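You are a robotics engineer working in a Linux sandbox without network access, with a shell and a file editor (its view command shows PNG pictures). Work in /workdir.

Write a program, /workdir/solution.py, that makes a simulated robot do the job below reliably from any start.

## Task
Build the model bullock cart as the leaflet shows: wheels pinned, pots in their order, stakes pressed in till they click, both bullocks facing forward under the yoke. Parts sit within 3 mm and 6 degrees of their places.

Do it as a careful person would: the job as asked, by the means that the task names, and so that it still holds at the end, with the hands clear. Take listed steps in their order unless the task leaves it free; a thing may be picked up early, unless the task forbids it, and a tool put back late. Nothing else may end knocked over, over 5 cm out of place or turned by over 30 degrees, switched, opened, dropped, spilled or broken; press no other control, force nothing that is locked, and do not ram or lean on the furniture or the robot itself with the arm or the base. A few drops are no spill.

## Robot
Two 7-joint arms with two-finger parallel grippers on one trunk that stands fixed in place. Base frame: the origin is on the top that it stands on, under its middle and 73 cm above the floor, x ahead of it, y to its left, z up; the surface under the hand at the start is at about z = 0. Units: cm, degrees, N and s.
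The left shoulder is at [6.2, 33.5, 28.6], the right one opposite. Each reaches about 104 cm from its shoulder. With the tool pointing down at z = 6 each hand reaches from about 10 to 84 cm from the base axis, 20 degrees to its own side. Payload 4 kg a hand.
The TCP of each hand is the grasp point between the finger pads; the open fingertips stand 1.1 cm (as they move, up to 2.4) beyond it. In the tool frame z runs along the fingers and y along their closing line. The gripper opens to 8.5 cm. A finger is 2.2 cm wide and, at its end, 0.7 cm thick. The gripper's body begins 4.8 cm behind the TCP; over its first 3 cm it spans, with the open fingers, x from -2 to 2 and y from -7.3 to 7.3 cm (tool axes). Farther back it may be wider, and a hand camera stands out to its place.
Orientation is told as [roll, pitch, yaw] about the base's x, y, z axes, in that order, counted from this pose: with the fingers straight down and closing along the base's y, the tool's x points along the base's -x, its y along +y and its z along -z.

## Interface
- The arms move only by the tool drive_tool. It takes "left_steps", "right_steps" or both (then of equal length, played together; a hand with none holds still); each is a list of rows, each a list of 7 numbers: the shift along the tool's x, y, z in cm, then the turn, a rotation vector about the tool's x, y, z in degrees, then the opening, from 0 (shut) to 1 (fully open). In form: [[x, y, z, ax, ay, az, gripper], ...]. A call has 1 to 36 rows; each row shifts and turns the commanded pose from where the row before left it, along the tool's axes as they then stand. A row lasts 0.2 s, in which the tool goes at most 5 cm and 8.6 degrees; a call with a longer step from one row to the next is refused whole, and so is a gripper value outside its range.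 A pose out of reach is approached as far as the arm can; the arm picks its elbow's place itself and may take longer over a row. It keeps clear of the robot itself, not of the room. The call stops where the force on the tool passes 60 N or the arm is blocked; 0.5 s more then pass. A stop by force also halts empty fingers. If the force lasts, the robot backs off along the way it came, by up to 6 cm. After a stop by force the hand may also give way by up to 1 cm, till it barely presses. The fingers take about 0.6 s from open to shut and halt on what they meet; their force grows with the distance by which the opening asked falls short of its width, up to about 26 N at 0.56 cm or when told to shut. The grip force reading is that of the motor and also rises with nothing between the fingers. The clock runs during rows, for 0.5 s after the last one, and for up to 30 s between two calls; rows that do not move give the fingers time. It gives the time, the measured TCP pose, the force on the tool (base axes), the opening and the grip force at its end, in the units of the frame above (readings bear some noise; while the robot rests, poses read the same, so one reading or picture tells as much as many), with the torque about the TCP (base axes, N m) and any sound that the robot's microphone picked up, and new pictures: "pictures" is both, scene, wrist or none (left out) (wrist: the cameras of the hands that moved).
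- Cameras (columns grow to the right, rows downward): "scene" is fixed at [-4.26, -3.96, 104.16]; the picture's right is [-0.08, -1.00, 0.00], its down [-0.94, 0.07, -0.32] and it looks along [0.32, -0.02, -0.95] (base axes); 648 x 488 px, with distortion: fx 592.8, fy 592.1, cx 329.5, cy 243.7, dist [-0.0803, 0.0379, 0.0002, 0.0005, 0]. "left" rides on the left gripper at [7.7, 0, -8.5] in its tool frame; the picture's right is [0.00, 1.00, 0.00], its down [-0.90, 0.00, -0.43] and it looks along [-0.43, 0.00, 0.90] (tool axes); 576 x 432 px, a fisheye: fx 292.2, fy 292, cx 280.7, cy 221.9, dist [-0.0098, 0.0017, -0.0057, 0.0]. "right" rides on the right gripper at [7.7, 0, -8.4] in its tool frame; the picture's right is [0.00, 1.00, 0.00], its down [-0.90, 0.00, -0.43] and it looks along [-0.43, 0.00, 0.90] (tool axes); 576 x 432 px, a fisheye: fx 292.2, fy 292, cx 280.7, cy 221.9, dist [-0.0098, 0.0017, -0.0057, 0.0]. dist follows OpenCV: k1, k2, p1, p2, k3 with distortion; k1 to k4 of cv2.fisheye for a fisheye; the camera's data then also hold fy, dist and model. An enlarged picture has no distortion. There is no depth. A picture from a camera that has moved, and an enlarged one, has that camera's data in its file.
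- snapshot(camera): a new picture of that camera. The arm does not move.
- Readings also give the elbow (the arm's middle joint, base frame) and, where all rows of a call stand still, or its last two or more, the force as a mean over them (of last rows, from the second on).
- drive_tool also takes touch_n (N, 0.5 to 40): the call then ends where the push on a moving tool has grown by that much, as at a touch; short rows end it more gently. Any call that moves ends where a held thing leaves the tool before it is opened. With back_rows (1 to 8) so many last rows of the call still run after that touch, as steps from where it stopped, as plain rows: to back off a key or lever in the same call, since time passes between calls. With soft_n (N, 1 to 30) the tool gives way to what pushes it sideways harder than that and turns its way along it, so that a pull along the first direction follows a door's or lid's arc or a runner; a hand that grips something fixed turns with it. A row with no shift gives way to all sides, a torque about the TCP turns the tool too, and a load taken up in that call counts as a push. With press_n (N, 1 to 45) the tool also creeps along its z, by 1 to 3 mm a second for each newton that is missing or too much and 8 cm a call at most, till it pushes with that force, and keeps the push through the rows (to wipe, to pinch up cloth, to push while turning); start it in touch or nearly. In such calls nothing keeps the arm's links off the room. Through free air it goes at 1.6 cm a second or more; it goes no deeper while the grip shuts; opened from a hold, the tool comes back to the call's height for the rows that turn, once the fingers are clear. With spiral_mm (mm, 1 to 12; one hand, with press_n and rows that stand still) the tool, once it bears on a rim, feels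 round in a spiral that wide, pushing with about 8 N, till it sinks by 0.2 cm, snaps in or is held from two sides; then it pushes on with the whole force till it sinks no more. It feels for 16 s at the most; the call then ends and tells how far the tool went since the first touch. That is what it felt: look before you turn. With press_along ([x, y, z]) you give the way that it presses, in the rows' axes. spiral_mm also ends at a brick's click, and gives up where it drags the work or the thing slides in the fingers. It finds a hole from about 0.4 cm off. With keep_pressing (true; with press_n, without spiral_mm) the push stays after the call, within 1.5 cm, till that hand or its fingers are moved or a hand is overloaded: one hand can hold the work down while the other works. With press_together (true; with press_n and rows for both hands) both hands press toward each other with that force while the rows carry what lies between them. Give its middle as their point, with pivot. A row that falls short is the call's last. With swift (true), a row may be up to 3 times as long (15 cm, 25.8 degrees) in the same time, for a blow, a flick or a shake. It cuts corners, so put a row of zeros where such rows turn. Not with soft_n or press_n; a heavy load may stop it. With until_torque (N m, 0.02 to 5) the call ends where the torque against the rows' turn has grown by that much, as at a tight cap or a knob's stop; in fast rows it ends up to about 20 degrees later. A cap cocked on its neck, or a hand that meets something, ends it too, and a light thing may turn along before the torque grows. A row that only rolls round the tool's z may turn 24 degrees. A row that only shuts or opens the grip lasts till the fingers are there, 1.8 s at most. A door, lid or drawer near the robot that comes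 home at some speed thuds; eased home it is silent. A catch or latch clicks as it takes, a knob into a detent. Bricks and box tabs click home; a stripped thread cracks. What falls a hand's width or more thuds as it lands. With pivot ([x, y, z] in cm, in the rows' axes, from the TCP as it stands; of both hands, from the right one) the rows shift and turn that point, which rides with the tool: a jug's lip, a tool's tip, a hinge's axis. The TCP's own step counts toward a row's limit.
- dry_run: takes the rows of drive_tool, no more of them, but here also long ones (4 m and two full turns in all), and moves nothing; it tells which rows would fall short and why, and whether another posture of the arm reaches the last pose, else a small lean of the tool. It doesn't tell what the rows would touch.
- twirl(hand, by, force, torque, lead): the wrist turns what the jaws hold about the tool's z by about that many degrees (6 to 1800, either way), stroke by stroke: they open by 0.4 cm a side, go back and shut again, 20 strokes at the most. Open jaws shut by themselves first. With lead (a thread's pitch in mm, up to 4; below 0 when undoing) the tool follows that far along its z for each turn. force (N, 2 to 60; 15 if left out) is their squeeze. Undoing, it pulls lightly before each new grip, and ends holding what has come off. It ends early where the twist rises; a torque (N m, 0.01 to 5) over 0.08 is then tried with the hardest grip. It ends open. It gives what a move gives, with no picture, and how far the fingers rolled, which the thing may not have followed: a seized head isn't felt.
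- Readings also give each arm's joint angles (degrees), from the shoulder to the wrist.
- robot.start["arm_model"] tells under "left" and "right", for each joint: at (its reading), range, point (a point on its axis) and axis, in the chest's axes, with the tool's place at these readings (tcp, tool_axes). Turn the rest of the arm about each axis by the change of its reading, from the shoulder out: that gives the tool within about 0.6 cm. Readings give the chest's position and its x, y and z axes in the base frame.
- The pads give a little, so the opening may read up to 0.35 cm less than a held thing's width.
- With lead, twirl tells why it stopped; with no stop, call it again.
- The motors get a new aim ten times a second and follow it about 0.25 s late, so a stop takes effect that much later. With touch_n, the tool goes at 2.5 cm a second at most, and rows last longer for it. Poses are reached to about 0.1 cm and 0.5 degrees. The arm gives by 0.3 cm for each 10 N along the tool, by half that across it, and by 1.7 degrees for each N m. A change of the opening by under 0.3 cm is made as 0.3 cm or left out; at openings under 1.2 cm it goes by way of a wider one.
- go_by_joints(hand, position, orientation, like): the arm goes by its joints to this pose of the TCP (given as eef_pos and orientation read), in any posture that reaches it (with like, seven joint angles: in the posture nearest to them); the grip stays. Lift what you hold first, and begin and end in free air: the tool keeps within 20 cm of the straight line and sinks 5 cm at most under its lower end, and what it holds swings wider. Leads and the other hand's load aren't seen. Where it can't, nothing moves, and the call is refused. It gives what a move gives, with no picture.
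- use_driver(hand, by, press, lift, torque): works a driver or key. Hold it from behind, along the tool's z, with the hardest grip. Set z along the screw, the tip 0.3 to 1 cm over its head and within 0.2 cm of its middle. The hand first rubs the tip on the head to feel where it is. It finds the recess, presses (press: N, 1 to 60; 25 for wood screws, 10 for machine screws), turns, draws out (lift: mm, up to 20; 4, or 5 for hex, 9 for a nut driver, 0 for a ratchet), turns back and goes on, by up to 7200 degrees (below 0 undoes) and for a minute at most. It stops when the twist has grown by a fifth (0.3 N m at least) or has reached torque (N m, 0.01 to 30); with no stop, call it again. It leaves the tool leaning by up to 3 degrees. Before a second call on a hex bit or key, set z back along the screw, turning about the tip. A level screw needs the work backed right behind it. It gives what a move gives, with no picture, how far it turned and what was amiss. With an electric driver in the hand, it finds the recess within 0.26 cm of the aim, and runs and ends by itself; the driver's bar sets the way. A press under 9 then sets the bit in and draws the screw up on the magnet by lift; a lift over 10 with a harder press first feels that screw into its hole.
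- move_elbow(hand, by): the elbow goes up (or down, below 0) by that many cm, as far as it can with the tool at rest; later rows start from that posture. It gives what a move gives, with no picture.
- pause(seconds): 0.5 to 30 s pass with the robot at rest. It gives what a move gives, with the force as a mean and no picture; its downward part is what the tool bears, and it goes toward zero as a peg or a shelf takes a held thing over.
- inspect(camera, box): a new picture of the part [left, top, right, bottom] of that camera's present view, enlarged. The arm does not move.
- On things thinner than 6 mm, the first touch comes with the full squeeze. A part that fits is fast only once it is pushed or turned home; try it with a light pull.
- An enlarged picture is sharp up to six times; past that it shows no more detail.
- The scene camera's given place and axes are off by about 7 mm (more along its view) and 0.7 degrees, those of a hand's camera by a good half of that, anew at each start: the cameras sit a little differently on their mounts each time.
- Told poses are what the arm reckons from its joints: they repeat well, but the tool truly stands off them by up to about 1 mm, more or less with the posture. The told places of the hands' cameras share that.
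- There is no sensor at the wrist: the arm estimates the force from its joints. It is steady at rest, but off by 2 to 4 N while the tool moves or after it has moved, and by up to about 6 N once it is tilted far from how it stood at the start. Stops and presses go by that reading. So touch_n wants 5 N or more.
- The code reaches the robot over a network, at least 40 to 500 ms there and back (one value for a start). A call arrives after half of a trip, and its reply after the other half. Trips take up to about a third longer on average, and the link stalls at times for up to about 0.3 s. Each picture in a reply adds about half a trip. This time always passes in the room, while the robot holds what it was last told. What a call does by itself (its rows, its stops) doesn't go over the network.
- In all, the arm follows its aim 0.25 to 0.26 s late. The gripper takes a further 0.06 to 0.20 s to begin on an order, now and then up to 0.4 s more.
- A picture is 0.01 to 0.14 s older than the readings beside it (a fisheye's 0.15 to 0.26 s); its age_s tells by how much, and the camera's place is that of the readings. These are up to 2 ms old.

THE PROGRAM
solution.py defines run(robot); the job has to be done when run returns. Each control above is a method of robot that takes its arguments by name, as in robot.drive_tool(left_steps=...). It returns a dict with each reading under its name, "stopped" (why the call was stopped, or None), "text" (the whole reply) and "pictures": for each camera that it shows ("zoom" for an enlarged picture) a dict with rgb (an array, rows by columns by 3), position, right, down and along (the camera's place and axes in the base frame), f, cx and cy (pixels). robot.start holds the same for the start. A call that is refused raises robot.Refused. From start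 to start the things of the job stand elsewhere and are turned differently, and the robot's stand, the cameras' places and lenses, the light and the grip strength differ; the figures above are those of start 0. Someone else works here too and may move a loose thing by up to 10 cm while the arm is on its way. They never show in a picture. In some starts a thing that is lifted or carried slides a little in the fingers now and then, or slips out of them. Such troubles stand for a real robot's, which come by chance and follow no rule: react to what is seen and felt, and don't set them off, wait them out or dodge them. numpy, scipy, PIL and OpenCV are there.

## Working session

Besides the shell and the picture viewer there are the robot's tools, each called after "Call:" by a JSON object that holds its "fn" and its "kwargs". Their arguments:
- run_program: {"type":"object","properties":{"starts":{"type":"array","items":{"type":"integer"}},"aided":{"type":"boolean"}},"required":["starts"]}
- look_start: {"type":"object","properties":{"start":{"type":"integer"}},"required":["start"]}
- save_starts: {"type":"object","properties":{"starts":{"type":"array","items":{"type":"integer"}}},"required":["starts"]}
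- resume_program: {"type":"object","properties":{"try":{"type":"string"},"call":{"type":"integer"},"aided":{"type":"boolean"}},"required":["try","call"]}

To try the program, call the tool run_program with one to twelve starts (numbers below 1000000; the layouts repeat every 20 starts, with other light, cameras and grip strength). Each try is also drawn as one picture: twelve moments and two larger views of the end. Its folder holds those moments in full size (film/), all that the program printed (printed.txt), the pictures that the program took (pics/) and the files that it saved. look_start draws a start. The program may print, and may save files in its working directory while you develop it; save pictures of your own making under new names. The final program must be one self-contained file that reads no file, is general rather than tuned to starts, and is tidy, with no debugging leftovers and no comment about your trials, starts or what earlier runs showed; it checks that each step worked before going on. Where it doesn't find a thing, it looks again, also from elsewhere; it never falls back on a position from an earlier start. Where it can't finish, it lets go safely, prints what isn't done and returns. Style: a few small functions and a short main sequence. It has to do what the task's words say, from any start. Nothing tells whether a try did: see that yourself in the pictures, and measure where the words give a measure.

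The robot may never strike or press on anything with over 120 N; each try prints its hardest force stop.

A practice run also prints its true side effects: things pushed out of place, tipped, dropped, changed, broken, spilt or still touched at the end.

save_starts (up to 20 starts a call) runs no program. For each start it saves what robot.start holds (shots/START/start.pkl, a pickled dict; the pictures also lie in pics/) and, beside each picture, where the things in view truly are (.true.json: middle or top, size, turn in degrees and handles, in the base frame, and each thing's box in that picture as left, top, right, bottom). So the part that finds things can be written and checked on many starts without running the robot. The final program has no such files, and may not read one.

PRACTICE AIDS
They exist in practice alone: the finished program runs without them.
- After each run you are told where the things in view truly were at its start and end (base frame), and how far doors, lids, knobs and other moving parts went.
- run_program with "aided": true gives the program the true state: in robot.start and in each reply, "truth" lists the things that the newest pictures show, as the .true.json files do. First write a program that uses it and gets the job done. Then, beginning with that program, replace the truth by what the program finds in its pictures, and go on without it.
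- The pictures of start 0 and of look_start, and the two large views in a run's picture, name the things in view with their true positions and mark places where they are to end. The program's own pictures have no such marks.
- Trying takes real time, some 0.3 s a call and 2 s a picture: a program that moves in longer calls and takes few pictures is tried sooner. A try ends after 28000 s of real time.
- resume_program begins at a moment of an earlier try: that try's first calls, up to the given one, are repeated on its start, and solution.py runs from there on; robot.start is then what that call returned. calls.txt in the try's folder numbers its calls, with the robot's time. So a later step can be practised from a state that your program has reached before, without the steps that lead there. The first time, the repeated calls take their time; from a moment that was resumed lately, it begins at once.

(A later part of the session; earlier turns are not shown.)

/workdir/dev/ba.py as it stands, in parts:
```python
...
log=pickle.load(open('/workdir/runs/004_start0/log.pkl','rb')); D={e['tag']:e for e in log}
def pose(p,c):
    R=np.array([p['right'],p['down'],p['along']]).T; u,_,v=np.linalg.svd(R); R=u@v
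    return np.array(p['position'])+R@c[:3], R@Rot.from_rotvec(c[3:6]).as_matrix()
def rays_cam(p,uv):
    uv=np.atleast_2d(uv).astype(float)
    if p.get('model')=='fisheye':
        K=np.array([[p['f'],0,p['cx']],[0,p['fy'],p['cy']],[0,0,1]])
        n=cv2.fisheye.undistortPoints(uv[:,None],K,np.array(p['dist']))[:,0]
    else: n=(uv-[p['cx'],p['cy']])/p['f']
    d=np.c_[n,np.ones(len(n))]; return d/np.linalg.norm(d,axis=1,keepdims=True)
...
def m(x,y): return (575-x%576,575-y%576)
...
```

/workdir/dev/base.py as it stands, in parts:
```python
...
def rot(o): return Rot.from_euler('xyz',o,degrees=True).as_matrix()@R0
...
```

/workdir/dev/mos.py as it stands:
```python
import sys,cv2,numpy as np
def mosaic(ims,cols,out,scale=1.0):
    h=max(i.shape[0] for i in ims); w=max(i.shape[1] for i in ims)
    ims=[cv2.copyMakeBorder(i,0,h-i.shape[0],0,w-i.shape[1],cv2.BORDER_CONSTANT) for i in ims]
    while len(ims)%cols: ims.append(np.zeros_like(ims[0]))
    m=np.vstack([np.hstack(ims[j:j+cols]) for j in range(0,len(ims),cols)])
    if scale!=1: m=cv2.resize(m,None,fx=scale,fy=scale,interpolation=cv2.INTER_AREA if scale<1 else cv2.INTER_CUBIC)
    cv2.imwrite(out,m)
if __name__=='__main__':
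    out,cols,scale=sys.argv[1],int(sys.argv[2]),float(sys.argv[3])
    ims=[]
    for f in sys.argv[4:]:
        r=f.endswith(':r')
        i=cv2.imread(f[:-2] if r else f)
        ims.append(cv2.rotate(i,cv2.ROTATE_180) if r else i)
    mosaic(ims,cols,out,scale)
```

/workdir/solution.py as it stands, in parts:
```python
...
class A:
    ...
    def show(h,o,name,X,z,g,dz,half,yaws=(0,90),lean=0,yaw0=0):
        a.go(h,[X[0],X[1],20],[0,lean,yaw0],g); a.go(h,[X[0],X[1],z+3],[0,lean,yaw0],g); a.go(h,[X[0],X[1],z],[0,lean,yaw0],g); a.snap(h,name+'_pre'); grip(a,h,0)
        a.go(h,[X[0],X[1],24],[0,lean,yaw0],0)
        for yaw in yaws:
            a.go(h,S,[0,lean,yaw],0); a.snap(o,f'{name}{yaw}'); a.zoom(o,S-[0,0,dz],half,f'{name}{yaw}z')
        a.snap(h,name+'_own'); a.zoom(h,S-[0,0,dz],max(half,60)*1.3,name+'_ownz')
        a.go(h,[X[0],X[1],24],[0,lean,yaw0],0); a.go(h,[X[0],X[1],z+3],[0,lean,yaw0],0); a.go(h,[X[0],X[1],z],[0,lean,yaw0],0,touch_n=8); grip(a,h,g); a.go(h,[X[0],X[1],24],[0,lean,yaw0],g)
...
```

View /workdir/v/a.png

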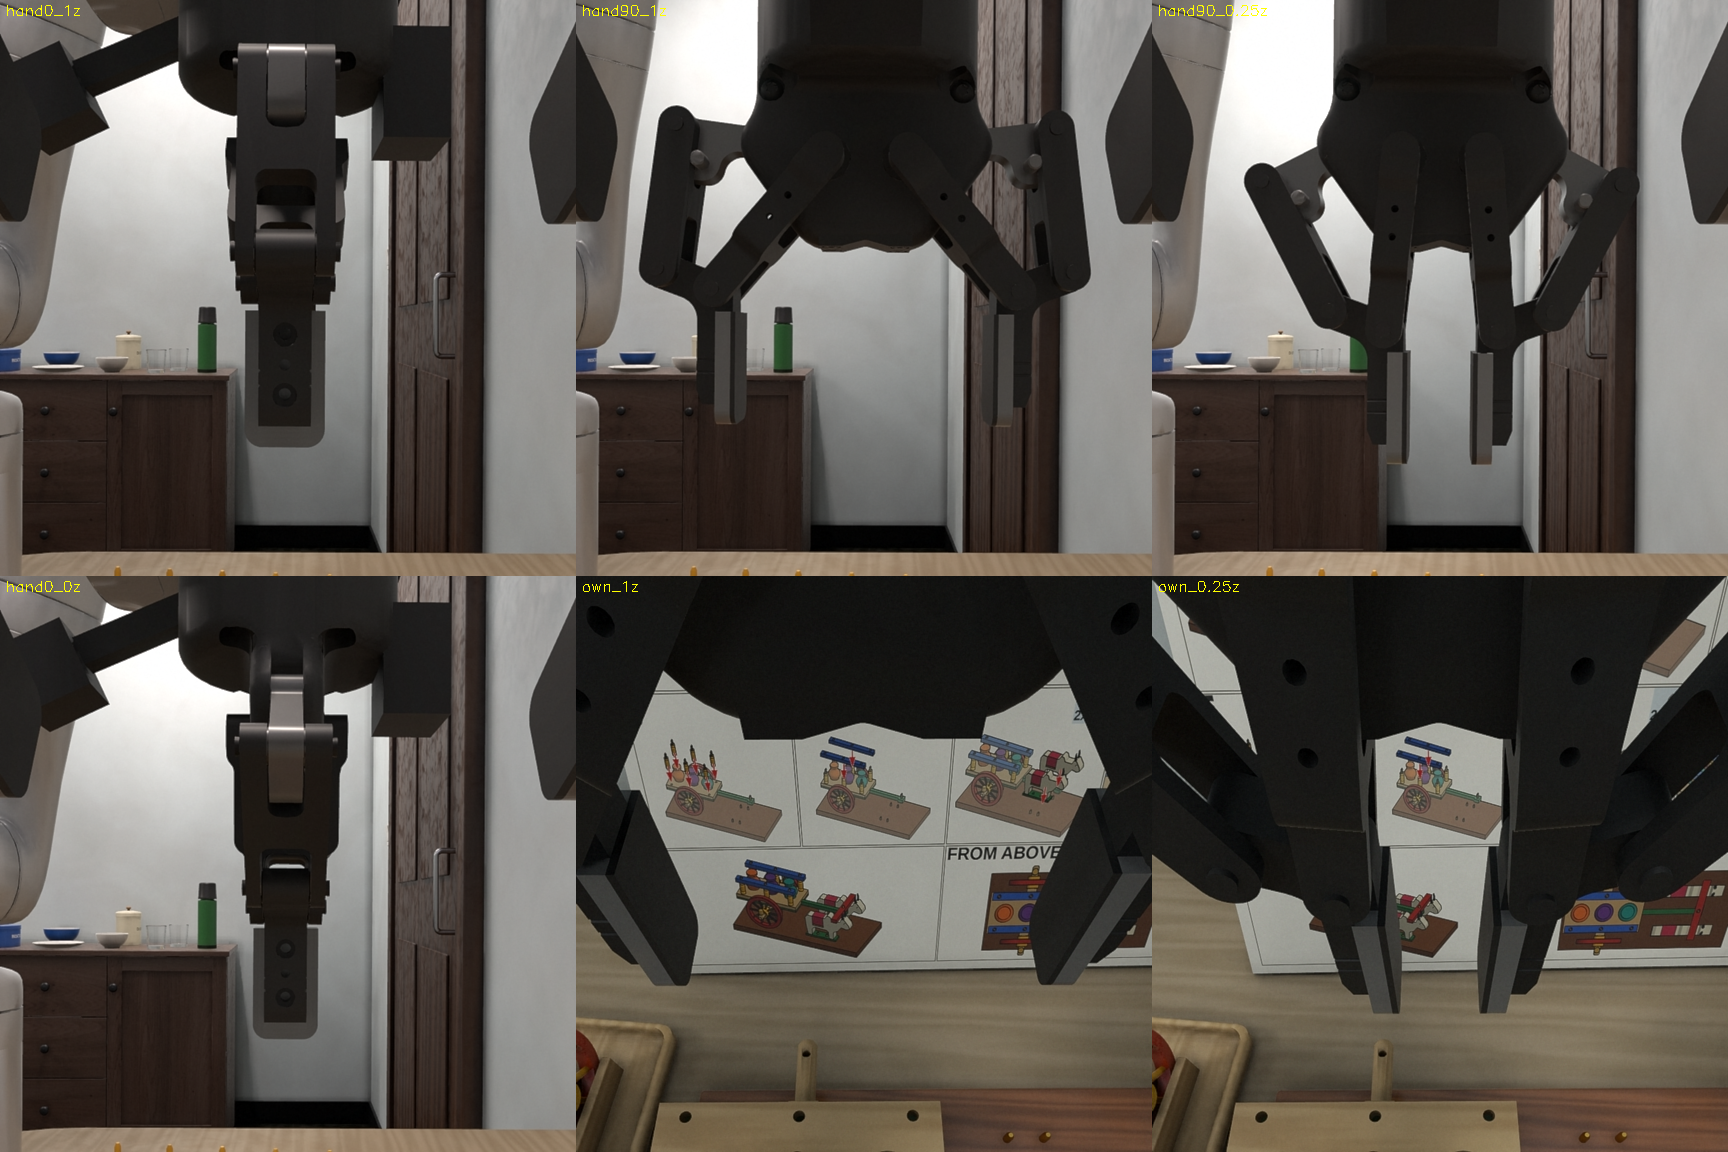

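View /workdir/v/b.png

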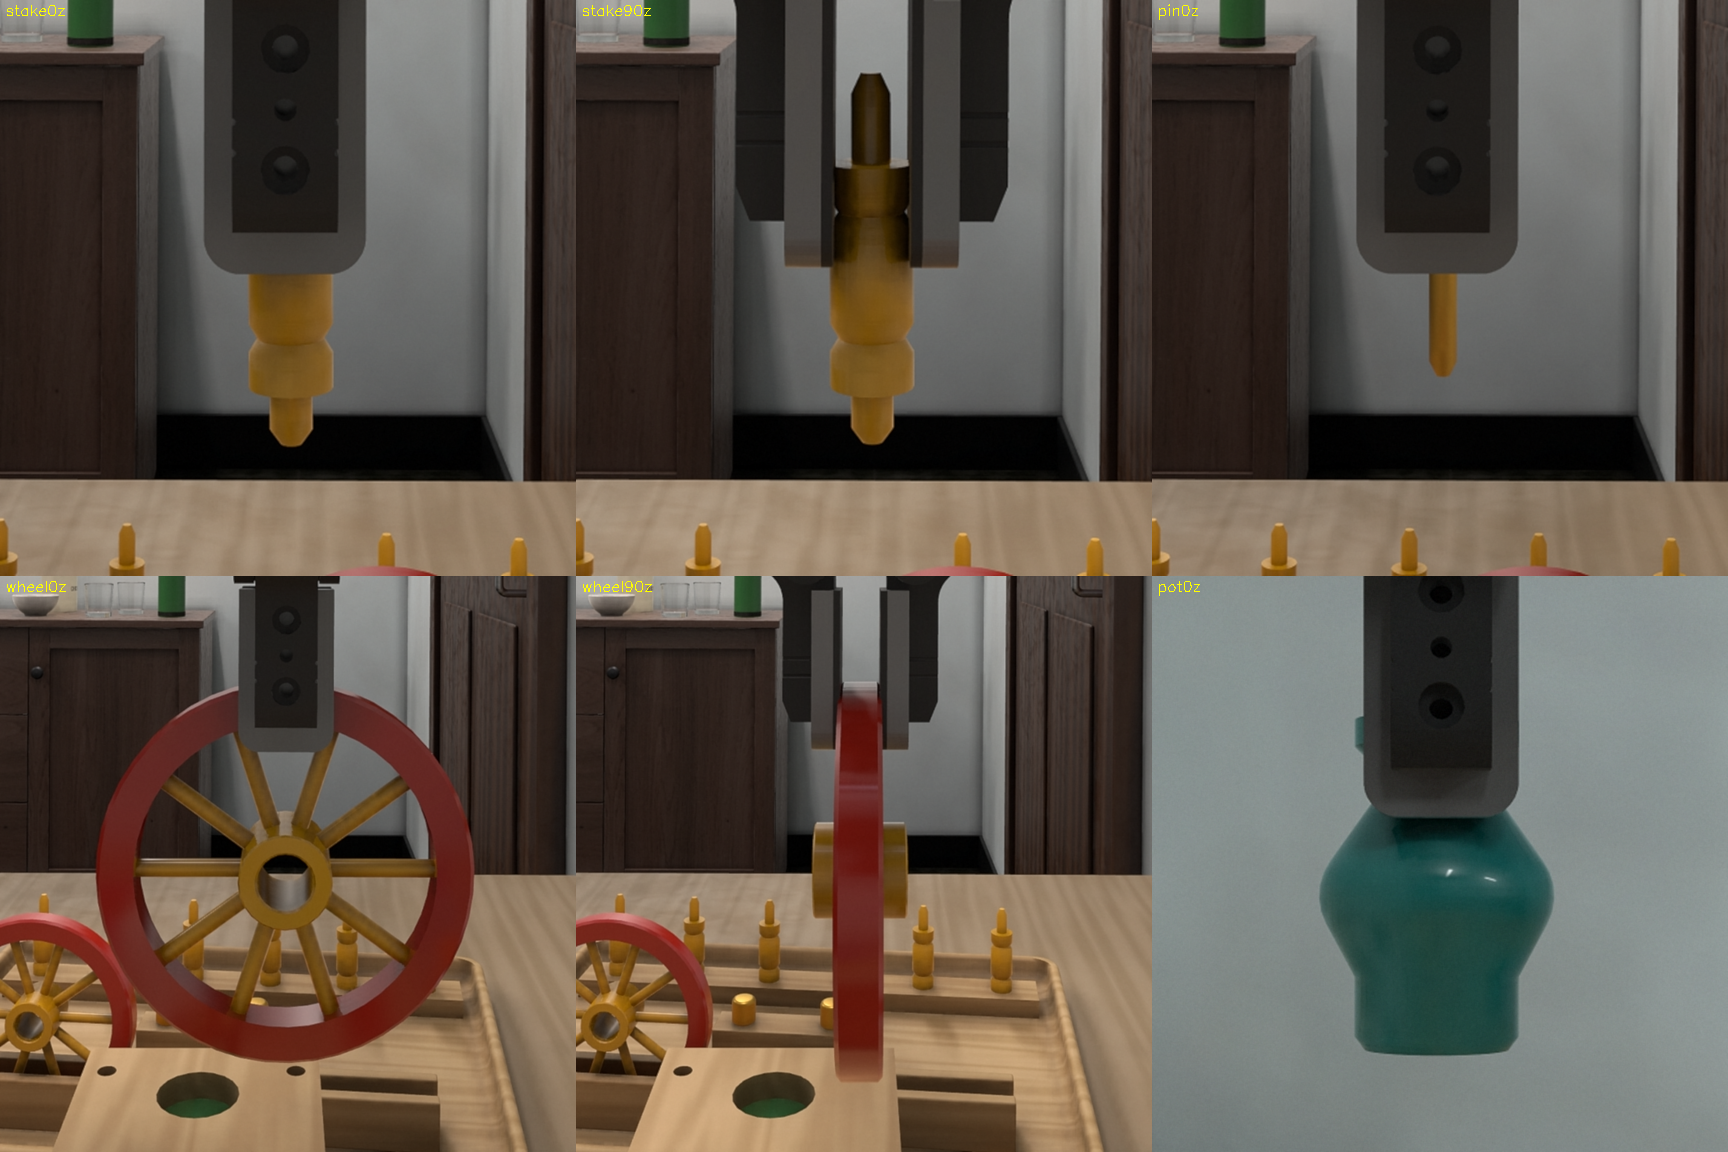

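View /workdir/v/c.png

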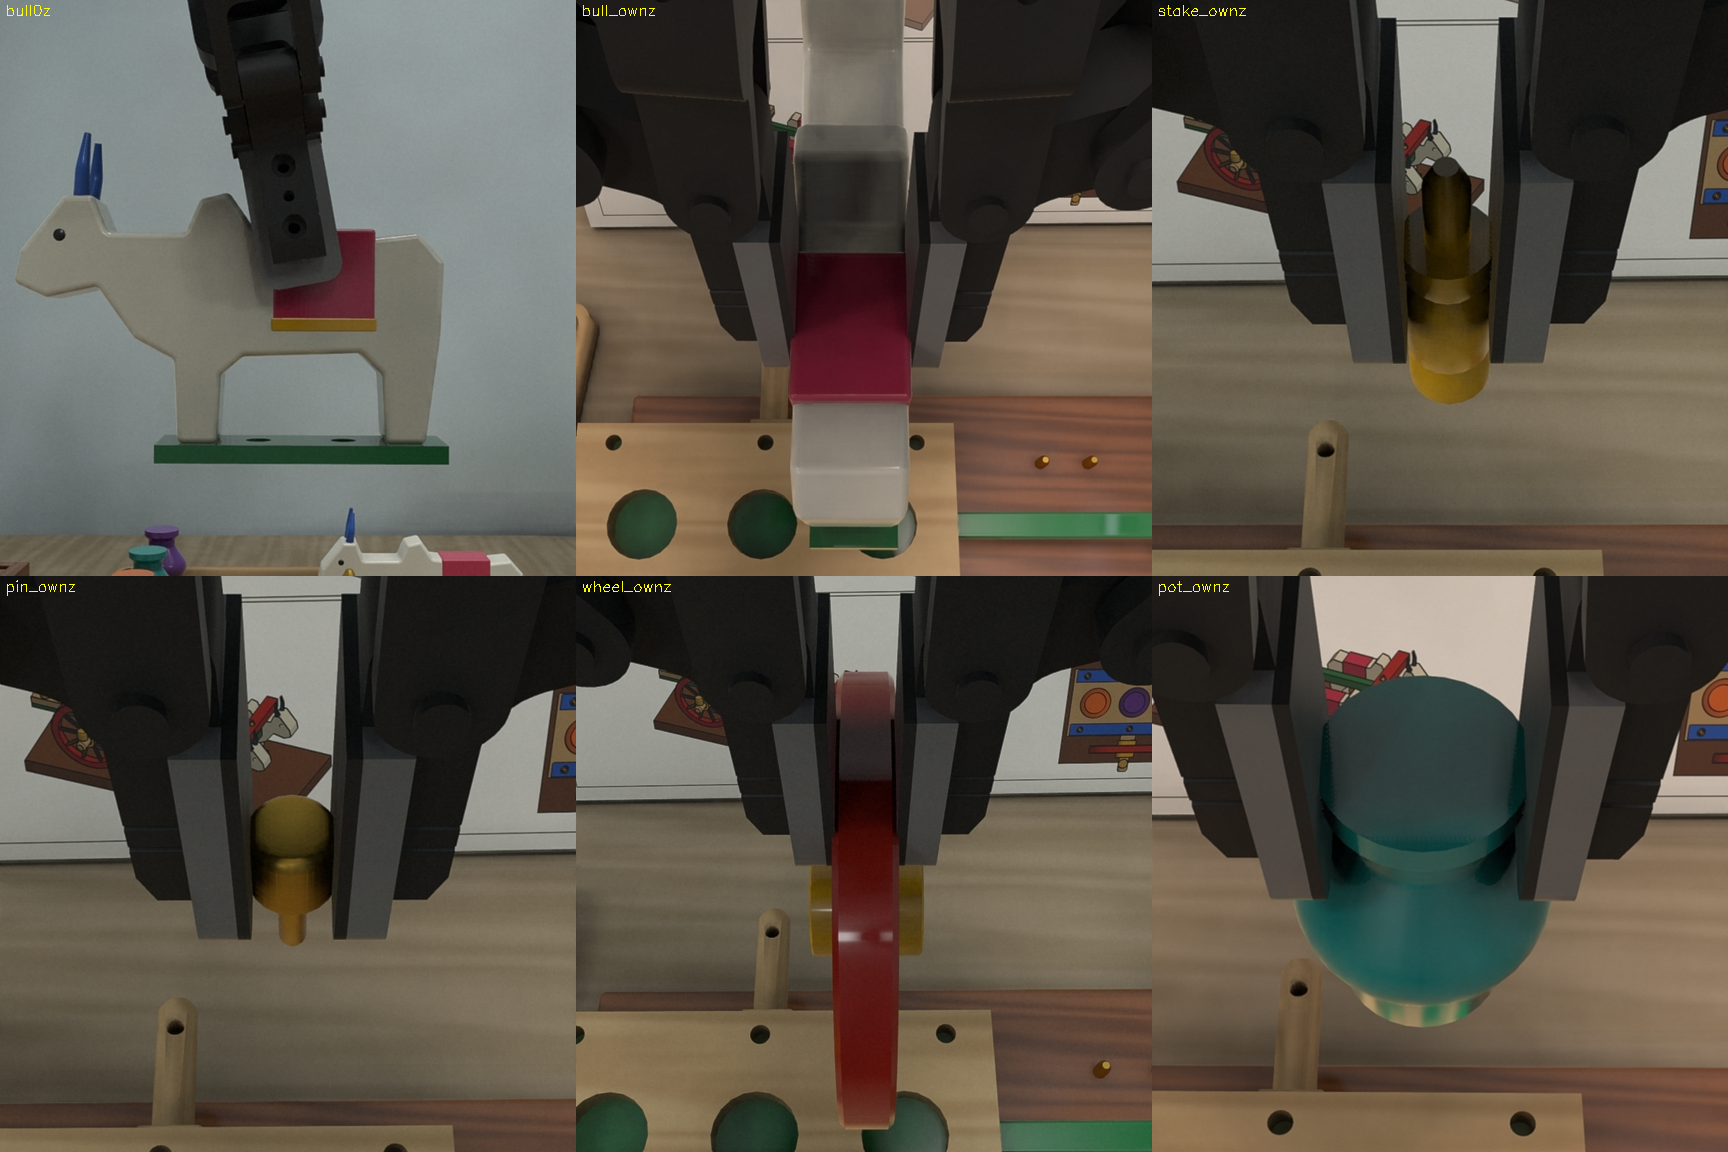

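```bash
cd /workdir && cat > dev/meas.py <<'EOF'
import sys; sys.path.insert(0,'/workdir/dev')
import ba, pickle, numpy as np
from base import rot
np.set_printoptions(precision=2,suppress=True,linewidth=200)
D={e['tag']:e for e in pickle.load(open('/workdir/runs/005_start0/log.pkl','rb'))}
def plane(tag,pts,axis,val,ref=None):
    e=D[tag]; p=e['pic']; c=ba.cL if e['hand']=='left' else ba.cR; h='left' if e['hand']=='right' else 'right'
    t=np.array(e['read'][h+'_eef_pos']); R=rot(e['read'][h+'_orientation'])
    o,C=ba.pose(p,c); o=(o-t)@R; out=[]
    for q in pts:
        d=(C@ba.rays_cam(p,ba.m(*q))[0])@R; out.append(o+d*(val-o[axis])/d[axis])
    out=np.array(out)
    if ref is not None: out=out@R.T; out-=out[ref]
    return np.delete(out,1 if ref is not None else axis,1)
def pr(n,a): print(n,' '.join('(%.2f,%.2f)'%tuple(x) for x in a))
pr('stake',plane('stake90z',[(861,73),(881,73),(852,93),(891,93),(852,163),(835,165),(909,165),(836,205),(836,214),(830,320),(914,320),(839,338),(830,352),(914,352),(830,390),(851,396),(894,396),(851,427),(861,443),(884,443)],0,0))
pr('pad',plane('stake90z',[(785,266),(835,266),(909,266),(959,266),(750,220),(735,185),(1008,185)],0,0.75))
pr('padx',plane('stake0z',[(204,238),(366,238),(240,273),(330,273),(232,232),(338,232)],1,1.3))
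pr('padx-',plane('stake0z',[(204,238),(366,238),(240,273),(330,273),(232,232),(338,232)],1,-1.3))
pr('pin',plane('pin0z',[(1429,280),(1457,280),(1429,355),(1436,375),(1450,375)],1,0))
pr('wheel',plane('wheel0z',[(96,878),(475,878),(135,878),(437,878),(239,884),(332,884),(257,884),(314,884),(285,1061),(285,690)],1,0))
pr('wheel90',plane('wheel90z',[(812,870),(908,870),(860,822),(860,918),(833,870),(883,870)],0,0))
pr('pot',plane('pot0z',[(1363,1048),(1511,1048),(1355,1034),(1519,1034),(1355,977),(1519,977),(1325,918),(1320,897),(1553,897),(1325,872),(1370,805),(1361,750),(1355,742),(1355,716)],1,0))
pr('bull',plane('bull0z',[(154,463),(448,463),(154,445),(448,445),(178,441),(218,441),(220,372),(243,355),(362,354),(381,372),(385,441),(426,441),(436,355),(443,265),(415,236),(375,240),(375,230),(252,232),(231,195),(205,199),(188,234),(107,233),(92,199),(66,197),(18,255),(16,280),(45,297),(99,287),(134,337),(174,358),(273,319),(376,319),(272,330),(60,234),(82,196),(87,133)],1,-1.05,ref=0))
pr('bull+',plane('bull0z',[(154,463),(448,463),(154,445),(448,445),(178,441),(218,441),(220,372),(243,355),(362,354),(381,372),(385,441),(426,441),(436,355),(443,265),(415,236),(375,240),(375,230),(252,232),(231,195),(205,199),(188,234),(107,233),(92,199),(66,197),(18,255),(16,280),(45,297),(99,287),(134,337),(174,358),(273,319),(376,319),(272,330),(60,234),(82,196),(87,133)],1,1.05,ref=0))
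pr('hand open',plane('hand90_1z',[(714,424),(746,424),(714,312),(697,405),(697,300),(640,270),(658,120),(742,130),(758,20),(860,250),(1091,275),(982,424)],0,0))
pr('hand .25',plane('hand90_0.25z',[(1387,464),(1409,464),(1387,352),(1368,440),(1365,350),(1317,322),(1244,180),(1640,185),(1470,464)],0,0))
pr('hand side',plane('hand0_0z',[(254,1038),(318,1038),(254,928),(245,915),(228,800),(180,650),(386,736),(448,736),(450,603),(108,704),(50,731),(72,620),(178,580)],1,0))
EOF
python3 dev/meas.py
```

```text
cal [-0.026  0.394  0.252] [ 0.189  0.588 -0.4  ] rms 0.5293176367515638
cal [-0.003  0.353  0.171] [ 0.006 -0.429 -0.223] rms 0.8472975638025602
stake (0.00,-0.23) (-0.28,-0.23) (0.13,0.06) (-0.43,0.06) (0.13,1.07) (0.37,1.10) (-0.69,1.10) (0.36,1.68) (0.36,1.81) (0.44,3.34) (-0.78,3.34) (0.30,3.60) (0.43,3.80) (-0.78,3.80) (0.43,4.35) (0.13,4.44) (-0.49,4.44) (0.13,4.89) (-0.02,5.12) (-0.35,5.12)
pad (1.06,2.41) (0.36,2.41) (-0.68,2.41) (-1.38,2.41) (1.55,1.77) (1.76,1.28) (-2.06,1.27)
padx (1.08,2.42) (-1.39,2.42) (0.53,2.95) (-0.84,2.96) (0.65,2.33) (-0.96,2.33)
padx- (0.97,1.94) (-1.24,1.95) (0.48,2.42) (-0.75,2.42) (0.59,1.86) (-0.86,1.86)
pin (-0.02,2.80) (-0.42,2.80) (-0.02,3.88) (-0.12,4.17) (-0.33,4.17)
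wheel (4.43,5.77) (-4.82,5.76) (3.48,5.77) (-3.89,5.76) (0.95,5.91) (-1.32,5.91) (0.51,5.91) (-0.88,5.91) (-0.20,10.23) (-0.14,1.17)
wheel90 (1.00,5.51) (-1.33,5.51) (-0.16,4.34) (-0.17,6.67) (0.49,5.51) (-0.72,5.51)
pot (-1.30,5.98) (0.93,5.96) (-1.42,5.77) (1.05,5.75) (-1.43,4.91) (1.04,4.89) (-1.89,4.03) (-1.96,3.72) (1.54,3.68) (-1.89,3.34) (-1.22,2.33) (-1.37,1.50) (-1.46,1.38) (-1.46,0.99)
bull (0.00,0.00) (-8.54,0.08) (0.00,0.52) (-8.53,0.61) (-0.69,0.65) (-1.86,0.66) (-1.90,2.67) (-2.57,3.16) (-6.02,3.22) (-6.57,2.71) (-6.71,0.70) (-7.89,0.72) (-8.16,3.21) (-8.34,5.82) (-7.52,6.65) (-6.37,6.53) (-6.36,6.82) (-2.80,6.74) (-2.18,7.81) (-1.43,7.68) (-0.94,6.67) (1.42,6.68) (1.86,7.66) (2.62,7.72) (4.01,6.02) (4.06,5.29) (3.21,4.80) (1.64,5.11) (0.61,3.66) (-0.56,3.06) (-3.43,4.22) (-6.42,4.24) (-3.40,3.90) (2.79,6.64) (2.15,7.75) (2.02,9.58)
bull+ (0.00,0.00) (-7.87,0.08) (0.00,0.48) (-7.86,0.56) (-0.64,0.60) (-1.71,0.61) (-1.75,2.46) (-2.37,2.92) (-5.55,2.97) (-6.06,2.49) (-6.18,0.65) (-7.28,0.66) (-7.52,2.96) (-7.69,5.37) (-6.93,6.13) (-5.87,6.02) (-5.87,6.29) (-2.58,6.21) (-2.01,7.19) (-1.32,7.08) (-0.87,6.14) (1.31,6.15) (1.72,7.06) (2.41,7.11) (3.69,5.55) (3.74,4.88) (2.96,4.43) (1.51,4.71) (0.56,3.37) (-0.52,2.82) (-3.16,3.89) (-5.91,3.91) (-3.14,3.59) (2.57,6.12) (1.98,7.14) (1.86,8.83)
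hand open (5.03,1.22) (3.92,1.21) (5.06,-2.66) (5.62,0.57) (5.65,-3.07) (7.63,-4.09) (7.06,-9.29) (4.15,-8.98) (3.63,-12.80) (0.02,-4.87) (-8.04,-4.08) (-4.29,1.15)
hand .25 (1.65,2.58) (0.89,2.57) (1.69,-1.32) (2.32,1.75) (2.45,-1.38) (4.12,-2.33) (6.69,-7.23) (-7.06,-7.22) (-1.23,2.55)
hand side (0.92,2.51) (-1.32,2.50) (0.94,-1.33) (1.26,-1.78) (1.87,-5.79) (3.58,-11.01) (-3.63,-8.08) (-5.81,-8.09) (-5.85,-12.75) (6.07,-9.10) (8.08,-8.14) (7.34,-12.01) (3.66,-13.45)
```

```bash
mkdir -p /workdir/src && cd /workdir/src && cat > a_head.py <<'EOF'
"""Builds the model bullock cart with two arms, guided by the hand cameras. Units: cm, degrees, N."""
import itertools
from dataclasses import dataclass

import cv2
import numpy as np
from scipy.ndimage import gaussian_filter1d
from scipy.spatial import ConvexHull
from scipy.spatial.transform import Rotation

X, Y, Z = np.eye(3)


class Trouble(Exception):
    """A step did not work."""


# ---------------------------------------------------------------- poses (4 x 4 matrices)

def unit(v):
    return v / np.maximum(np.linalg.norm(v, axis=-1, keepdims=True), 1e-9)


def frame(position=(0, 0, 0), axes=np.eye(3)):
    pose = np.eye(4)
    pose[:3, :3], pose[:3, 3] = axes, position
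    return pose


def shift(x=0.0, y=0.0, z=0.0):
    return frame((x, y, z))


def turn(axis, degrees):
    return frame(axes=Rotation.from_rotvec(np.radians(degrees) * np.asarray(axis)).as_matrix())


def inverse(pose):
    return frame(-pose[:3, :3].T @ pose[:3, 3], pose[:3, :3].T)


def placed(pose, points):
    return np.asarray(points) @ pose[:3, :3].T + pose[:3, 3]


def nudged(pose, step):
    """The pose shifted by step[:3] and turned about its own origin by step[3:], along the outer axes."""
    return frame(pose[:3, 3] + step[:3], Rotation.from_rotvec(step[3:], degrees=True).as_matrix() @ pose[:3, :3])


def step_between(a, b):
    """The step that nudges pose a into pose b."""
    return np.r_[b[:3, 3] - a[:3, 3], Rotation.from_matrix(b[:3, :3] @ a[:3, :3].T).as_rotvec(degrees=True)]


def angle_between(u, v):
    return np.degrees(np.arccos(np.clip(unit(u) @ unit(v), -1, 1)))


FINGERS_DOWN = turn(Y, 180)
EOF
cat > b_shape.py <<'EOF'


# ---------------------------------------------------------------- shapes

PAINTS = ["plain", "red", "pink", "orange", "yellow", "green", "teal", "blue", "purple", "black", "white", "walnut"]


class Shape:
    """A rigid thing: points on its edges to match in pictures, and convex blocks that stand for its bulk."""

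    def __init__(self, edges=np.zeros((0, 14)), blocks=()):
        self.edges, self.blocks = edges, list(blocks)
        self.points, self.tangents, self.side_a, self.side_b = (edges[:, i:i + 3] for i in (0, 3, 6, 9))
        self.paints, self.weights = edges[:, 12].astype(int), edges[:, 13]

    def __add__(self, other):
        return Shape(np.vstack([self.edges, other.edges]), self.blocks + other.blocks)

    def at(self, pose):
        directions = (self.edges[:, 3:12].reshape(-1, 3) @ pose[:3, :3].T).reshape(-1, 9)
        edges = np.hstack([placed(pose, self.points), directions, self.edges[:, 12:]])
        return Shape(edges, [block.at(pose) for block in self.blocks])

    def bulk(self):
        return Shape(blocks=self.blocks)

    def corners(self):
        return np.vstack([block.corners for block in self.blocks])


class Block:
    """A convex solid."""

    def __init__(self, corners, planes=None):
        self.corners = np.asarray(corners, float)
        self.planes = np.unique(ConvexHull(self.corners).equations.round(4), axis=0) if planes is None else planes
        self.middle = (self.corners.min(0) + self.corners.max(0)) / 2
        self.radius = np.linalg.norm(self.corners - self.middle, axis=1).max()

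    def at(self, pose):
        return Block(placed(pose, self.corners), self.planes @ inverse(pose))

    def distance(self, points):
        """About how far the points lie outside; below zero inside."""
        return (points @ self.planes[:, :3].T + self.planes[:, 3]).max(1)

    def hides(self, points, eye):
        at_points = points @ self.planes[:, :3].T + self.planes[:, 3] + 0.02
        at_eye = self.planes[:, :3] @ eye + self.planes[:, 3] + 0.02
        crossing = at_points / np.where(np.abs(at_points - at_eye) < 1e-9, 1e-9, at_points - at_eye)
        enters = np.where(at_points > at_eye, crossing, 0).max(1)
        leaves = np.where(at_points <= at_eye, crossing, 1).min(1)
        return np.maximum(enters, 0) < np.minimum(leaves, 1)


def together(shapes):
    return sum(shapes, Shape())


def mesh_edges(vertices, faces, paint, weight, spacing):
    """Points along every edge that two faces share, with the normals of both."""
    sides = {}
    for face in faces:
        ring = vertices[list(face)]
        normal = unit(np.cross(ring, np.roll(ring, -1, 0)).sum(0))
        for pair in zip(face, face[1:] + face[:1]):
            sides.setdefault(tuple(sorted(pair)), []).append(normal)
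    rows = []
    for (i, j), normals in sides.items():
        along = vertices[j] - vertices[i]
        length = np.linalg.norm(along)
        if len(normals) == 2 and length > 1e-6:
            count = int(length / spacing + 0.713) or 1
            share = weight * min(length / count / spacing, 1.0)
            for k in range(count):
                point = vertices[i] + along * (k + 0.5) / count
                rows.append(np.r_[point, along / length, normals[0], normals[1], PAINTS.index(paint), share])
    return np.array(rows)


def bands(rings, size):
    """Faces between successive rings of vertices."""
    return [(r * size + i, r * size + (i + 1) % size, (r + 1) * size + (i + 1) % size, (r + 1) * size + i)
            for r in range(rings - 1) for i in range(size)]


def circle(radius, z, sides):
    angles = np.arange(sides) * 2 * np.pi / sides
    return np.c_[radius * np.cos(angles), radius * np.sin(angles), np.full(sides, z)]


def lathe(profile, paint, cores=(), weight=1.0, sides=24, spacing=0.2):
    """A body of revolution about z. The (radius, z) profile has the material on its left;
    each core (first, last) names a stretch of it that is convex."""
    vertices = np.vstack([circle(r, z, sides) for r, z in profile])
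    blocks = [Block(np.vstack([circle(r, z, 12) for r, z in profile[a:b + 1]])) for a, b in cores]
    return Shape(mesh_edges(vertices, bands(len(profile), sides), paint, weight, spacing), blocks)


def prism(outline, low, high, paint, cores=None, weight=1.0, spacing=0.3):
    """An anticlockwise (x, y) outline drawn out along z; each core lists corners that span a convex piece."""
    n = len(outline)
    vertices = np.array([(x, y, z) for z in (low, high) for x, y in outline], float)
    faces = bands(2, n) + [tuple(range(n - 1, -1, -1)), tuple(range(n, 2 * n))]
    blocks = [Block(vertices[[i + k for i in core for k in (0, n)]]) for core in cores or [range(n)]]
    return Shape(mesh_edges(vertices, faces, paint, weight, spacing), blocks)


def box(xs, ys, zs, paint="plain", **style):
    return prism([(xs[0], ys[0]), (xs[1], ys[0]), (xs[1], ys[1]), (xs[0], ys[1])], *zs, paint, **style)


def hole(x, y, z, radius, paint="plain", **style):
    """The mouth of a hole in a face that looks up."""
    return lathe([(radius + 0.1, z), (radius, z), (radius, z - 0.01)], paint, **style).at(shift(x, y))


def peg(x, y, low, high, radius, paint="yellow", **style):
    profile = [(radius, low), (radius, high - 0.3), (radius / 2, high), (0, high)]
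    return lathe(profile, paint, [(0, 3)], sides=16, **style).at(shift(x, y))
EOF
cat > d_view.py <<'EOF'


# ---------------------------------------------------------------- pictures

class View:
    """One picture with its camera. The mount corrects the told place of the camera."""

    def __init__(self, picture, mount=np.eye(4), tint=np.ones(3)):
        self.picture, self.tint = picture, tint
        axes = Rotation.from_matrix(np.array([picture["right"], picture["down"], picture["along"]]).T).as_matrix()
        self.told = frame(picture["position"], axes)
        self.pose = self.told @ mount
        self.rgb = np.asarray(picture["rgb"], np.float32)
        self.focal = np.array([picture["f"], picture.get("fy", picture["f"])])
        self.centre = np.array([picture["cx"], picture["cy"]])
        self.bend = np.asarray(picture["dist"], float) if picture.get("model") == "fisheye" else None
        self.size = np.array(self.rgb.shape[1::-1])

    def pixels(self, points):
        """Where points given in the camera's own frame appear."""
        if self.bend is None:
            return points[..., :2] / np.maximum(points[..., 2:], 1e-3) * self.focal + self.centre
        off_axis = np.maximum(np.hypot(points[..., 0], points[..., 1]), 1e-9)
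        angle = np.minimum(np.arctan2(off_axis, points[..., 2]), 1.5)
        bent = angle * np.polyval([*self.bend[::-1], 1], angle ** 2)
        return points[..., :2] * (bent / off_axis)[..., None] * self.focal + self.centre

    def project(self, points):
        return self.pixels(placed(inverse(self.pose), points))

    def rays(self, pixels):
        flat = (np.asarray(pixels, float).reshape(-1, 2) - self.centre) / self.focal
        if self.bend is not None:
            flat = cv2.fisheye.undistortPoints(flat[:, None], np.eye(3), self.bend)[:, 0]
        return unit(np.c_[flat, np.ones(len(flat))]) @ self.pose[:3, :3].T

    def on_level(self, pixels, z):
        """The points at height z that the pixels show."""
        rays, eye = self.rays(pixels), self.pose[:3, 3]
        return eye + rays * (z - eye[2]) / np.minimum(rays[:, 2:], -1e-3)

    def shows(self, pixels, margin=3):
        inside = ((pixels > margin) & (pixels < self.size - 1 - margin)).all(-1)
        return inside if self.bend is None else inside & (np.linalg.norm(pixels - self.centre, axis=-1) < 305)


def sample(image, pixels):
    """The image between its pixels; pixels has the shape (rows, columns, 2)."""
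    return cv2.remap(image, pixels.astype(np.float32), None, cv2.INTER_LINEAR, borderMode=cv2.BORDER_REPLICATE)


def hidden(points, eye, blocks):
    result = np.zeros(len(points), bool)
    sight = unit(points - eye)
    for block in blocks:
        offset = block.middle - eye
        near = np.flatnonzero(~result & (offset @ offset - (sight @ offset) ** 2 < block.radius ** 2))
        if len(near):
            result[near] = block.hides(points[near], eye)
    return result


class Outline:
    """The edge points of a shape that a view shows, with their pixels and the pixel directions across them."""

    def __init__(self, view, shape, pose, hiders=()):
        to_camera = inverse(view.pose) @ pose
        eye = inverse(to_camera)[:3, 3]
        sight = unit(eye - shape.points)
        facing_a, facing_b = (shape.side_a * sight).sum(1), (shape.side_b * sight).sum(1)
        rim = facing_a * facing_b < 0
        crease = (np.minimum(facing_a, facing_b) > 0.15) & ((shape.side_a * shape.side_b).sum(1) < 0.6)
        keep = np.flatnonzero((rim | crease) & (np.abs((shape.tangents * sight).sum(1)) < 0.93))
        keep = keep[view.shows(view.pixels(placed(to_camera, shape.points[keep])))]
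        outward = unit(shape.side_a[keep] + shape.side_b[keep])
        lifted = shape.points[keep] + 0.04 * outward
        free = ~hidden(lifted, eye, shape.blocks) & ~hidden(placed(pose, lifted), view.pose[:3, 3], hiders)
        keep, lifted = keep[free], lifted[free]
        self.view, self.points, self.rim = view, shape.points[keep], rim[keep]
        self.paints, self.weights = shape.paints[keep], shape.weights[keep]
        local = placed(to_camera, self.points)
        self.pixels = view.pixels(local)
        self.along = unit(view.pixels(local + 0.02 * shape.tangents[keep] @ to_camera[:3, :3].T) - self.pixels)
        self.across = self.along[:, ::-1] * [1, -1]
        inward = ((view.pixels(placed(to_camera, lifted)) - self.pixels) * self.across).sum(1) < 0
        self.across[inward] *= -1
        self.scale = view.focal[0] / np.linalg.norm(local, axis=1)

    def find_edges(self, reach):
        """For each point, the four clearest picture edges within reach (cm): their offsets (pixels) and clarity."""
        span = int(np.clip(reach * np.median(self.scale), 3, 40)) + 3
        offsets = np.arange(-span, span + 0.1, 0.5)
        line = self.pixels[:, None] + offsets[:, None] * self.across[:, None]
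        colours = sum(sample(self.view.rgb, line + k * self.along[:, None]) for k in (-1.2, 0, 1.2)) / 3
        slope = np.linalg.norm(gaussian_filter1d(colours, 1.6, axis=1, order=1), axis=2) * 2
        before, here, after = slope[:, :-2], slope[:, 1:-1], slope[:, 2:]
        peaks = np.where((here >= before) & (here > after), here, 0)
        best = np.argsort(-peaks, axis=1)[:, :4]
        before, here, after, peaks = (np.take_along_axis(a, best, 1) for a in (before, here, after, peaks))
        self.found = offsets[1:-1][best] + 0.25 * (before - after) / np.minimum(before - 2 * here + after, -1e-6)
        self.clarity = peaks ** 2 / (peaks ** 2 + 6.0 ** 2 + (0.4 * peaks[:, :1]) ** 2)

    def offsets(self, to_camera):
        """How far the points move across their edges when the shape stands at to_camera instead."""
        return ((self.view.pixels(placed(to_camera, self.points)) - self.pixels) * self.across).sum(1)

    def pull(self, offsets, slack):
        """The gap to the likeliest picture edge for each point, and how far it can be trusted."""
        gaps = self.found - offsets[:, None]
        width = np.hypot(slack * self.scale, 0.6)[:, None]
        likely = self.clarity * np.exp(-0.5 * (gaps / width) ** 2)
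        best = likely.argmax(1)[:, None]
        return np.take_along_axis(gaps, best, 1)[:, 0], np.take_along_axis(likely, best, 1)[:, 0]


def align(sights, relate, leeway, reach=0.25):
    """Finds the numbers x, each within about its leeway of zero, that lay shapes onto their pictures' edges.

    sights lists (view, shape, hiders); relate(x) gives for each the poses (of the camera, of the shape).
    Returns x, the share of edge points that agree, and the covariance of x."""
    leeway = np.asarray(leeway, float)
    x, agreement, information = np.zeros(len(leeway)), 0.0, np.diag(leeway ** -2)
    probes = np.vstack([np.zeros(len(x)), 1e-3 * np.eye(len(x))])
    for slack in (reach, reach / 2, min(reach / 4, 0.06), 0.025):
        outlines, used = [], []
        for k, ((view, shape, hiders), (camera, pose)) in enumerate(zip(sights, relate(x))):
            outline = Outline(view, shape, view.pose @ inverse(camera) @ pose, hiders)
            if len(outline.points) > 3:
                outline.find_edges(2 * slack)
                outlines.append(outline)
                used.append(k)
        if not outlines:
            return x, 0.0, np.linalg.inv(information)
        moves = np.array([np.concatenate([o.offsets(inverse(pairs[k][0]) @ pairs[k][1]) for o, k in zip(outlines, used)])
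                          for pairs in map(relate, x + probes)])
        slopes, start = (moves[1:] - moves[0]).T / 1e-3, x
        weights = np.concatenate([o.weights for o in outlines])
        noise = np.concatenate([np.hypot(0.04 * o.scale, 0.8) for o in outlines])
        ends = np.cumsum([len(o.points) for o in outlines])[:-1]
        for width in slack * np.array([1, 1, 0.8, 0.8, 0.6, 0.6]):
            pulls = [o.pull(part, width) for o, part in zip(outlines, np.split(slopes @ (x - start), ends))]
            gaps, trust = (np.concatenate(column) for column in zip(*pulls))
            weighted = slopes.T * (weights * trust / noise ** 2)
            information = weighted @ slopes + np.diag(leeway ** -2)
            x = x + np.linalg.solve(information, weighted @ gaps - x / leeway ** 2)
        agreement = weights @ np.minimum(trust / 0.4, 1) / weights.sum()
    return x, agreement, np.linalg.inv(information)
EOF
cat > /workdir/dev/dims.py <<'EOF'
import sys,pickle
for f in ['a_head','b_shape','d_view']: exec(open(f'/workdir/src/{f}.py').read())
sys.path.insert(0,'/workdir/dev')
from mos import mosaic
np.set_printoptions(precision=3,suppress=True,linewidth=200)
D={e['tag']:e for r in ('004','005') for e in pickle.load(open(f'/workdir/runs/{r}_start0/log.pkl','rb'))}
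def tool(e,h=None):
    h=h or e['hand']; r=e['read']; return frame(r[h+'_eef_pos'],Rotation.from_euler('xyz',r[h+'_orientation'],degrees=True).as_matrix())@FINGERS_DOWN
def draw(view,items,up=2):
    im=cv2.resize(cv2.cvtColor(view.picture['rgb'],cv2.COLOR_RGB2BGR),None,fx=up,fy=up,interpolation=cv2.INTER_CUBIC)
    for shape,pose,hiders in items:
        o=Outline(view,shape,pose,hiders)
        if len(o.points)<4: continue
        o.find_edges(0.05); g,t=o.pull(np.zeros(len(o.points)),0.015)
        for p,tt in zip(o.pixels,t):
            q=(p+0.5)*up-0.5; cv2.circle(im,(int(q[0]*16),int(q[1]*16)),16,(0,255,0) if tt>0.3 else (255,0,255),-1,cv2.LINE_AA,4)
    return cv2.rotate(im,cv2.ROTATE_180)
def fitdims(build,p0,sig,rounds=(0.2,0.1,0.05,0.03,0.025),verbose=True):
    """build(p)-> list of (view, shape, campose, pose, hiders)"""
    names=list(p0); x0=np.array([p0[n] for n in names],float); s=np.array([sig.get(n,sig.get('*')) for n in names]); x=x0.copy()
    P=lambda x:dict(zip(names,x))
    for slack in rounds:
        base=build(P(x)); outs=[]; idx=[]
        for view,shape,cam,pose,hid in base:
            view.pose=cam; o=Outline(view,shape,pose,hid)
            if len(o.points)>3:
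                o.find_edges(2*slack); from scipy.spatial import cKDTree
                idx.append(cKDTree(shape.points).query(o.points)[1]); outs.append(o)
            else: outs.append(None); idx.append(None)
        J=[]
        for i in range(len(x)):
            xx=x.copy(); xx[i]+=1e-5; col=[]
            for o,ix,(view,shape,cam,pose,hid),b in zip(outs,idx,build(P(xx)),base):
                if o is None: continue
                assert len(shape.points)==len(b[1].points),names[i]
                col.append(((view.pixels(placed(inverse(cam)@pose,shape.points[ix]))-o.pixels)*o.across).sum(1)/1e-5)
            J.append(np.concatenate(col))
        J=np.array(J).T; oo=[o for o in outs if o]; ends=np.cumsum([len(o.points) for o in oo])[:-1]; st=x.copy()
        W=np.concatenate([o.weights/np.hypot(0.04*o.scale,0.8)**2 for o in oo])
        for it in range(8):
            g,t=(np.concatenate(c) for c in zip(*[o.pull(p,slack*0.8) for o,p in zip(oo,np.split(J@(x-st),ends))]))
            A=(J.T*(W*t))@J+np.diag(s**-2); x=x+np.linalg.solve(A,(J.T*(W*t))@g-(x-x0)/s**2)
    sd=np.sqrt(np.diag(np.linalg.inv(A)))
    if verbose: print('rms px',np.sqrt((t*g**2).sum()/t.sum()).round(3),'agree',np.minimum(t/.4,1).mean().round(2),' '.join(f'{n}={v:.3f}({e:.3f})' for n,v,e in zip(names,x,sd) if not n.startswith('_')))
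    return P(x)
def six(p,k): return np.array([p[f'{k}{i}'] for i in range(6)])
def add6(p0,sig,k,v,s):
    for i in range(6): p0[f'{k}{i}']=v[i]; sig[f'{k}{i}']=s[i]
EOF
cat > /workdir/dev/fit_cart.py <<'EOF'
exec(open('/workdir/dev/dims.py').read())
import functools
@functools.lru_cache(4)
def cart(t):
    p=dict(t)
    s=box((-p['dx'],p['dx']),(-p['dy'],p['dy']),(p['dl'],p['dz']))+box((-p['gx'],p['gx']),(-p['gy'],p['gy']),(p['gl'],p['dl']),'green')
    for x in (-1,0,1):
        s+=hole(x*p['wx'],0,p['dz'],p['wr'])
        for y in (-1,1): s+=hole(x*p['hx'],y*p['hy'],p['dz'],p['hr'],sides=16)
    s+=lathe([(0,-p['al']),(p['at'],-p['al']),(p['ar'],-p['ac']),(p['ar'],p['ac']),(p['at'],p['al']),(0,p['al'])],'plain',[(0,5)],spacing=.3).at(shift(z=p['az'])@turn(X,90))
    s+=box((-p['ox'],p['ox']),(-p['oy'],p['oy']),(p['ol'],p['oh']))
    for y in (-1,1):
        s+=hole(0,y*p['ly'],p['az']+p['ar']-0.03,p['lr'],sides=16)
        for x in (-1,1): s+=peg(p['bx']+x*p['bd'],y*p['by'],p['bz'],p['bt'],p['br'])
    s+=box((p['x0'],p['x1']),(-p['y1'],p['y1']),(0,p['bz']),'walnut',spacing=.6)
    s+=box((7.3,p['k0']),(-p['py'],p['py']),(p['pl'],p['ph']),'green')+box((p['k0'],p['k1']),(-p['ky'],p['ky']),(p['kl'],p['kh']),'green')+peg(p['yx'],0,p['kh'],p['yt'],p['yr'])
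    return s
g=dict(dx=7.4,dy=4.0,dl=7.7,dz=8.4,gx=7.4,gy=4.0,gl=7.3,wx=4.6,wr=1.35,hx=6.0,hy=3.15,hr=.35,al=8.7,at=.4,ar=.6,ac=8.3,az=6.2,ox=.8,oy=4.3,ol=5.5,oh=7.0,ly=7.55,lr=.27,bx=14.05,bd=1.2,by=3.8,bz=1.4,bt=2.45,br=.27,x0=-7.95,x1=25.05,y1=7.45,k0=17.55,k1=18.95,py=.5,pl=7.0,ph=7.8,ky=1.0,kl=7.1,kh=8.08,yx=18.27,yt=9.66,yr=.32)
p0=dict(g); sig={'*':0.15}
add6(p0,sig,'mL',[-.026,.394,.252,.189,.588,-.4],[.4]*6); add6(p0,sig,'mR',[0,.353,.171,0,-.43,-.22],[.4]*6)
add6(p0,sig,'c',[30.3,3.45,0,0,0,-90],[.2,.2,.001,.001,.001,1])
tags=[f'deck{i}z' for i in range(7)]+['pole']+[f'front{i}z' for i in range(3)]+[f'front{i}' for i in range(3)]
for t in tags:
    if t[-1]!='z' and t!='pole': continue
    add6(p0,sig,'_'+t,[0]*6,[.04,.04,.04,.04,.04,.04])
V={t:View(D[t]['pic']) for t in tags}
def fingers(e): return together(box((-1.2,1.2),sorted((s*4.2,s*6.5)),(-5,1.2)) for s in (-1,1)).at(tool(e)).blocks
H={t:fingers(D[t]) for t in tags}
def build(p):
    s=cart(tuple((k,p[k]) for k in g)); pose=nudged(np.eye(4),six(p,'c'))
    return [(V[t],s,nudged(V[t].told@nudged(np.eye(4),six(p,'mL' if D[t]['hand']=='left' else 'mR')),six(p,'_'+(t if t[-1]=='z' or t=='pole' else t+'z'))),pose,H[t]) for t in tags]
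p=fitdims(build,p0,sig)
for t in tags[:11]: print(t,six(p,'_'+t))
b=build(p); ims=[]
for i in (0,5,6,10):
    v,s,c,q,h=b[i]; v.pose=c; ims.append(draw(v,[(s,q,h)],1.5))
mosaic(ims,2,'/workdir/v/a.png')
EOF
cd /workdir && time python3 dev/fit_cart.py
```

```text
rms px 0.283 agree 0.93 dx=7.494(0.014) dy=4.001(0.008) dl=7.512(0.026) dz=8.430(0.026) gx=7.402(0.144) gy=4.001(0.011) gl=7.300(0.150) wx=4.591(0.009) wr=1.329(0.003) hx=5.988(0.012) hy=3.192(0.007) hr=0.314(0.003) al=8.680(0.020) at=0.405(0.017) ar=0.598(0.004) ac=8.384(0.038) az=6.223(0.026) ox=0.910(0.011) oy=4.361(0.013) ol=5.262(0.054) oh=6.733(0.033) ly=7.629(0.017) lr=0.236(0.007) bx=14.055(0.027) bd=1.198(0.006) by=3.788(0.008) bz=1.354(0.025) bt=2.505(0.026) br=0.274(0.004) x0=-7.938(0.018) x1=24.909(0.047) y1=7.435(0.014) k0=17.442(0.035) k1=19.026(0.036) py=0.482(0.003) pl=7.087(0.028) ph=7.991(0.027) ky=0.977(0.007) kl=7.106(0.032) kh=7.994(0.029) yx=18.251(0.035) yt=9.542(0.035) yr=0.290(0.007) mL0=-0.026(0.023) mL1=0.304(0.027) mL2=0.037(0.053) mL3=-0.187(0.030) mL4=0.354(0.047) mL5=-0.046(0.051) mR0=-0.066(0.036) mR1=0.202(0.032) mR2=0.492(0.060) mR3=-0.100(0.038) mR4=-0.149(0.054) mR5=-0.449(0.056) c0=30.256(0.017) c1=3.420(0.018) c2=0.000(0.001) c3=-0.000(0.001) c4=0.000(0.001) c5=-89.521(0.063)
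deck0z [ 0.011 -0.005  0.008 -0.013 -0.017 -0.013]
deck1z [ 0.022 -0.016 -0.002 -0.01  -0.029 -0.009]
deck2z [ 0.017 -0.001  0.004  0.003 -0.018 -0.008]
deck3z [ 0.02   0.012 -0.014 -0.011 -0.035 -0.001]
deck4z [ 0.031  0.006  0.003 -0.004 -0.037 -0.001]
deck5z [ 0.003  0.045 -0.009  0.05  -0.012  0.013]
deck6z [-0.006 -0.007 -0.025 -0.007  0.003  0.011]
pole [-0.015  0.002 -0.    -0.002  0.011  0.024]
front0z [-0.016 -0.061  0.002 -0.057  0.011 -0.075]
front1z [-0.046  0.03  -0.002 -0.007  0.006  0.069]
front2z [-0.019 -0.005  0.001  0.026  0.008  0.027]
real	0m24.925s
user	0m24.533s
sys	0m0.491s
```

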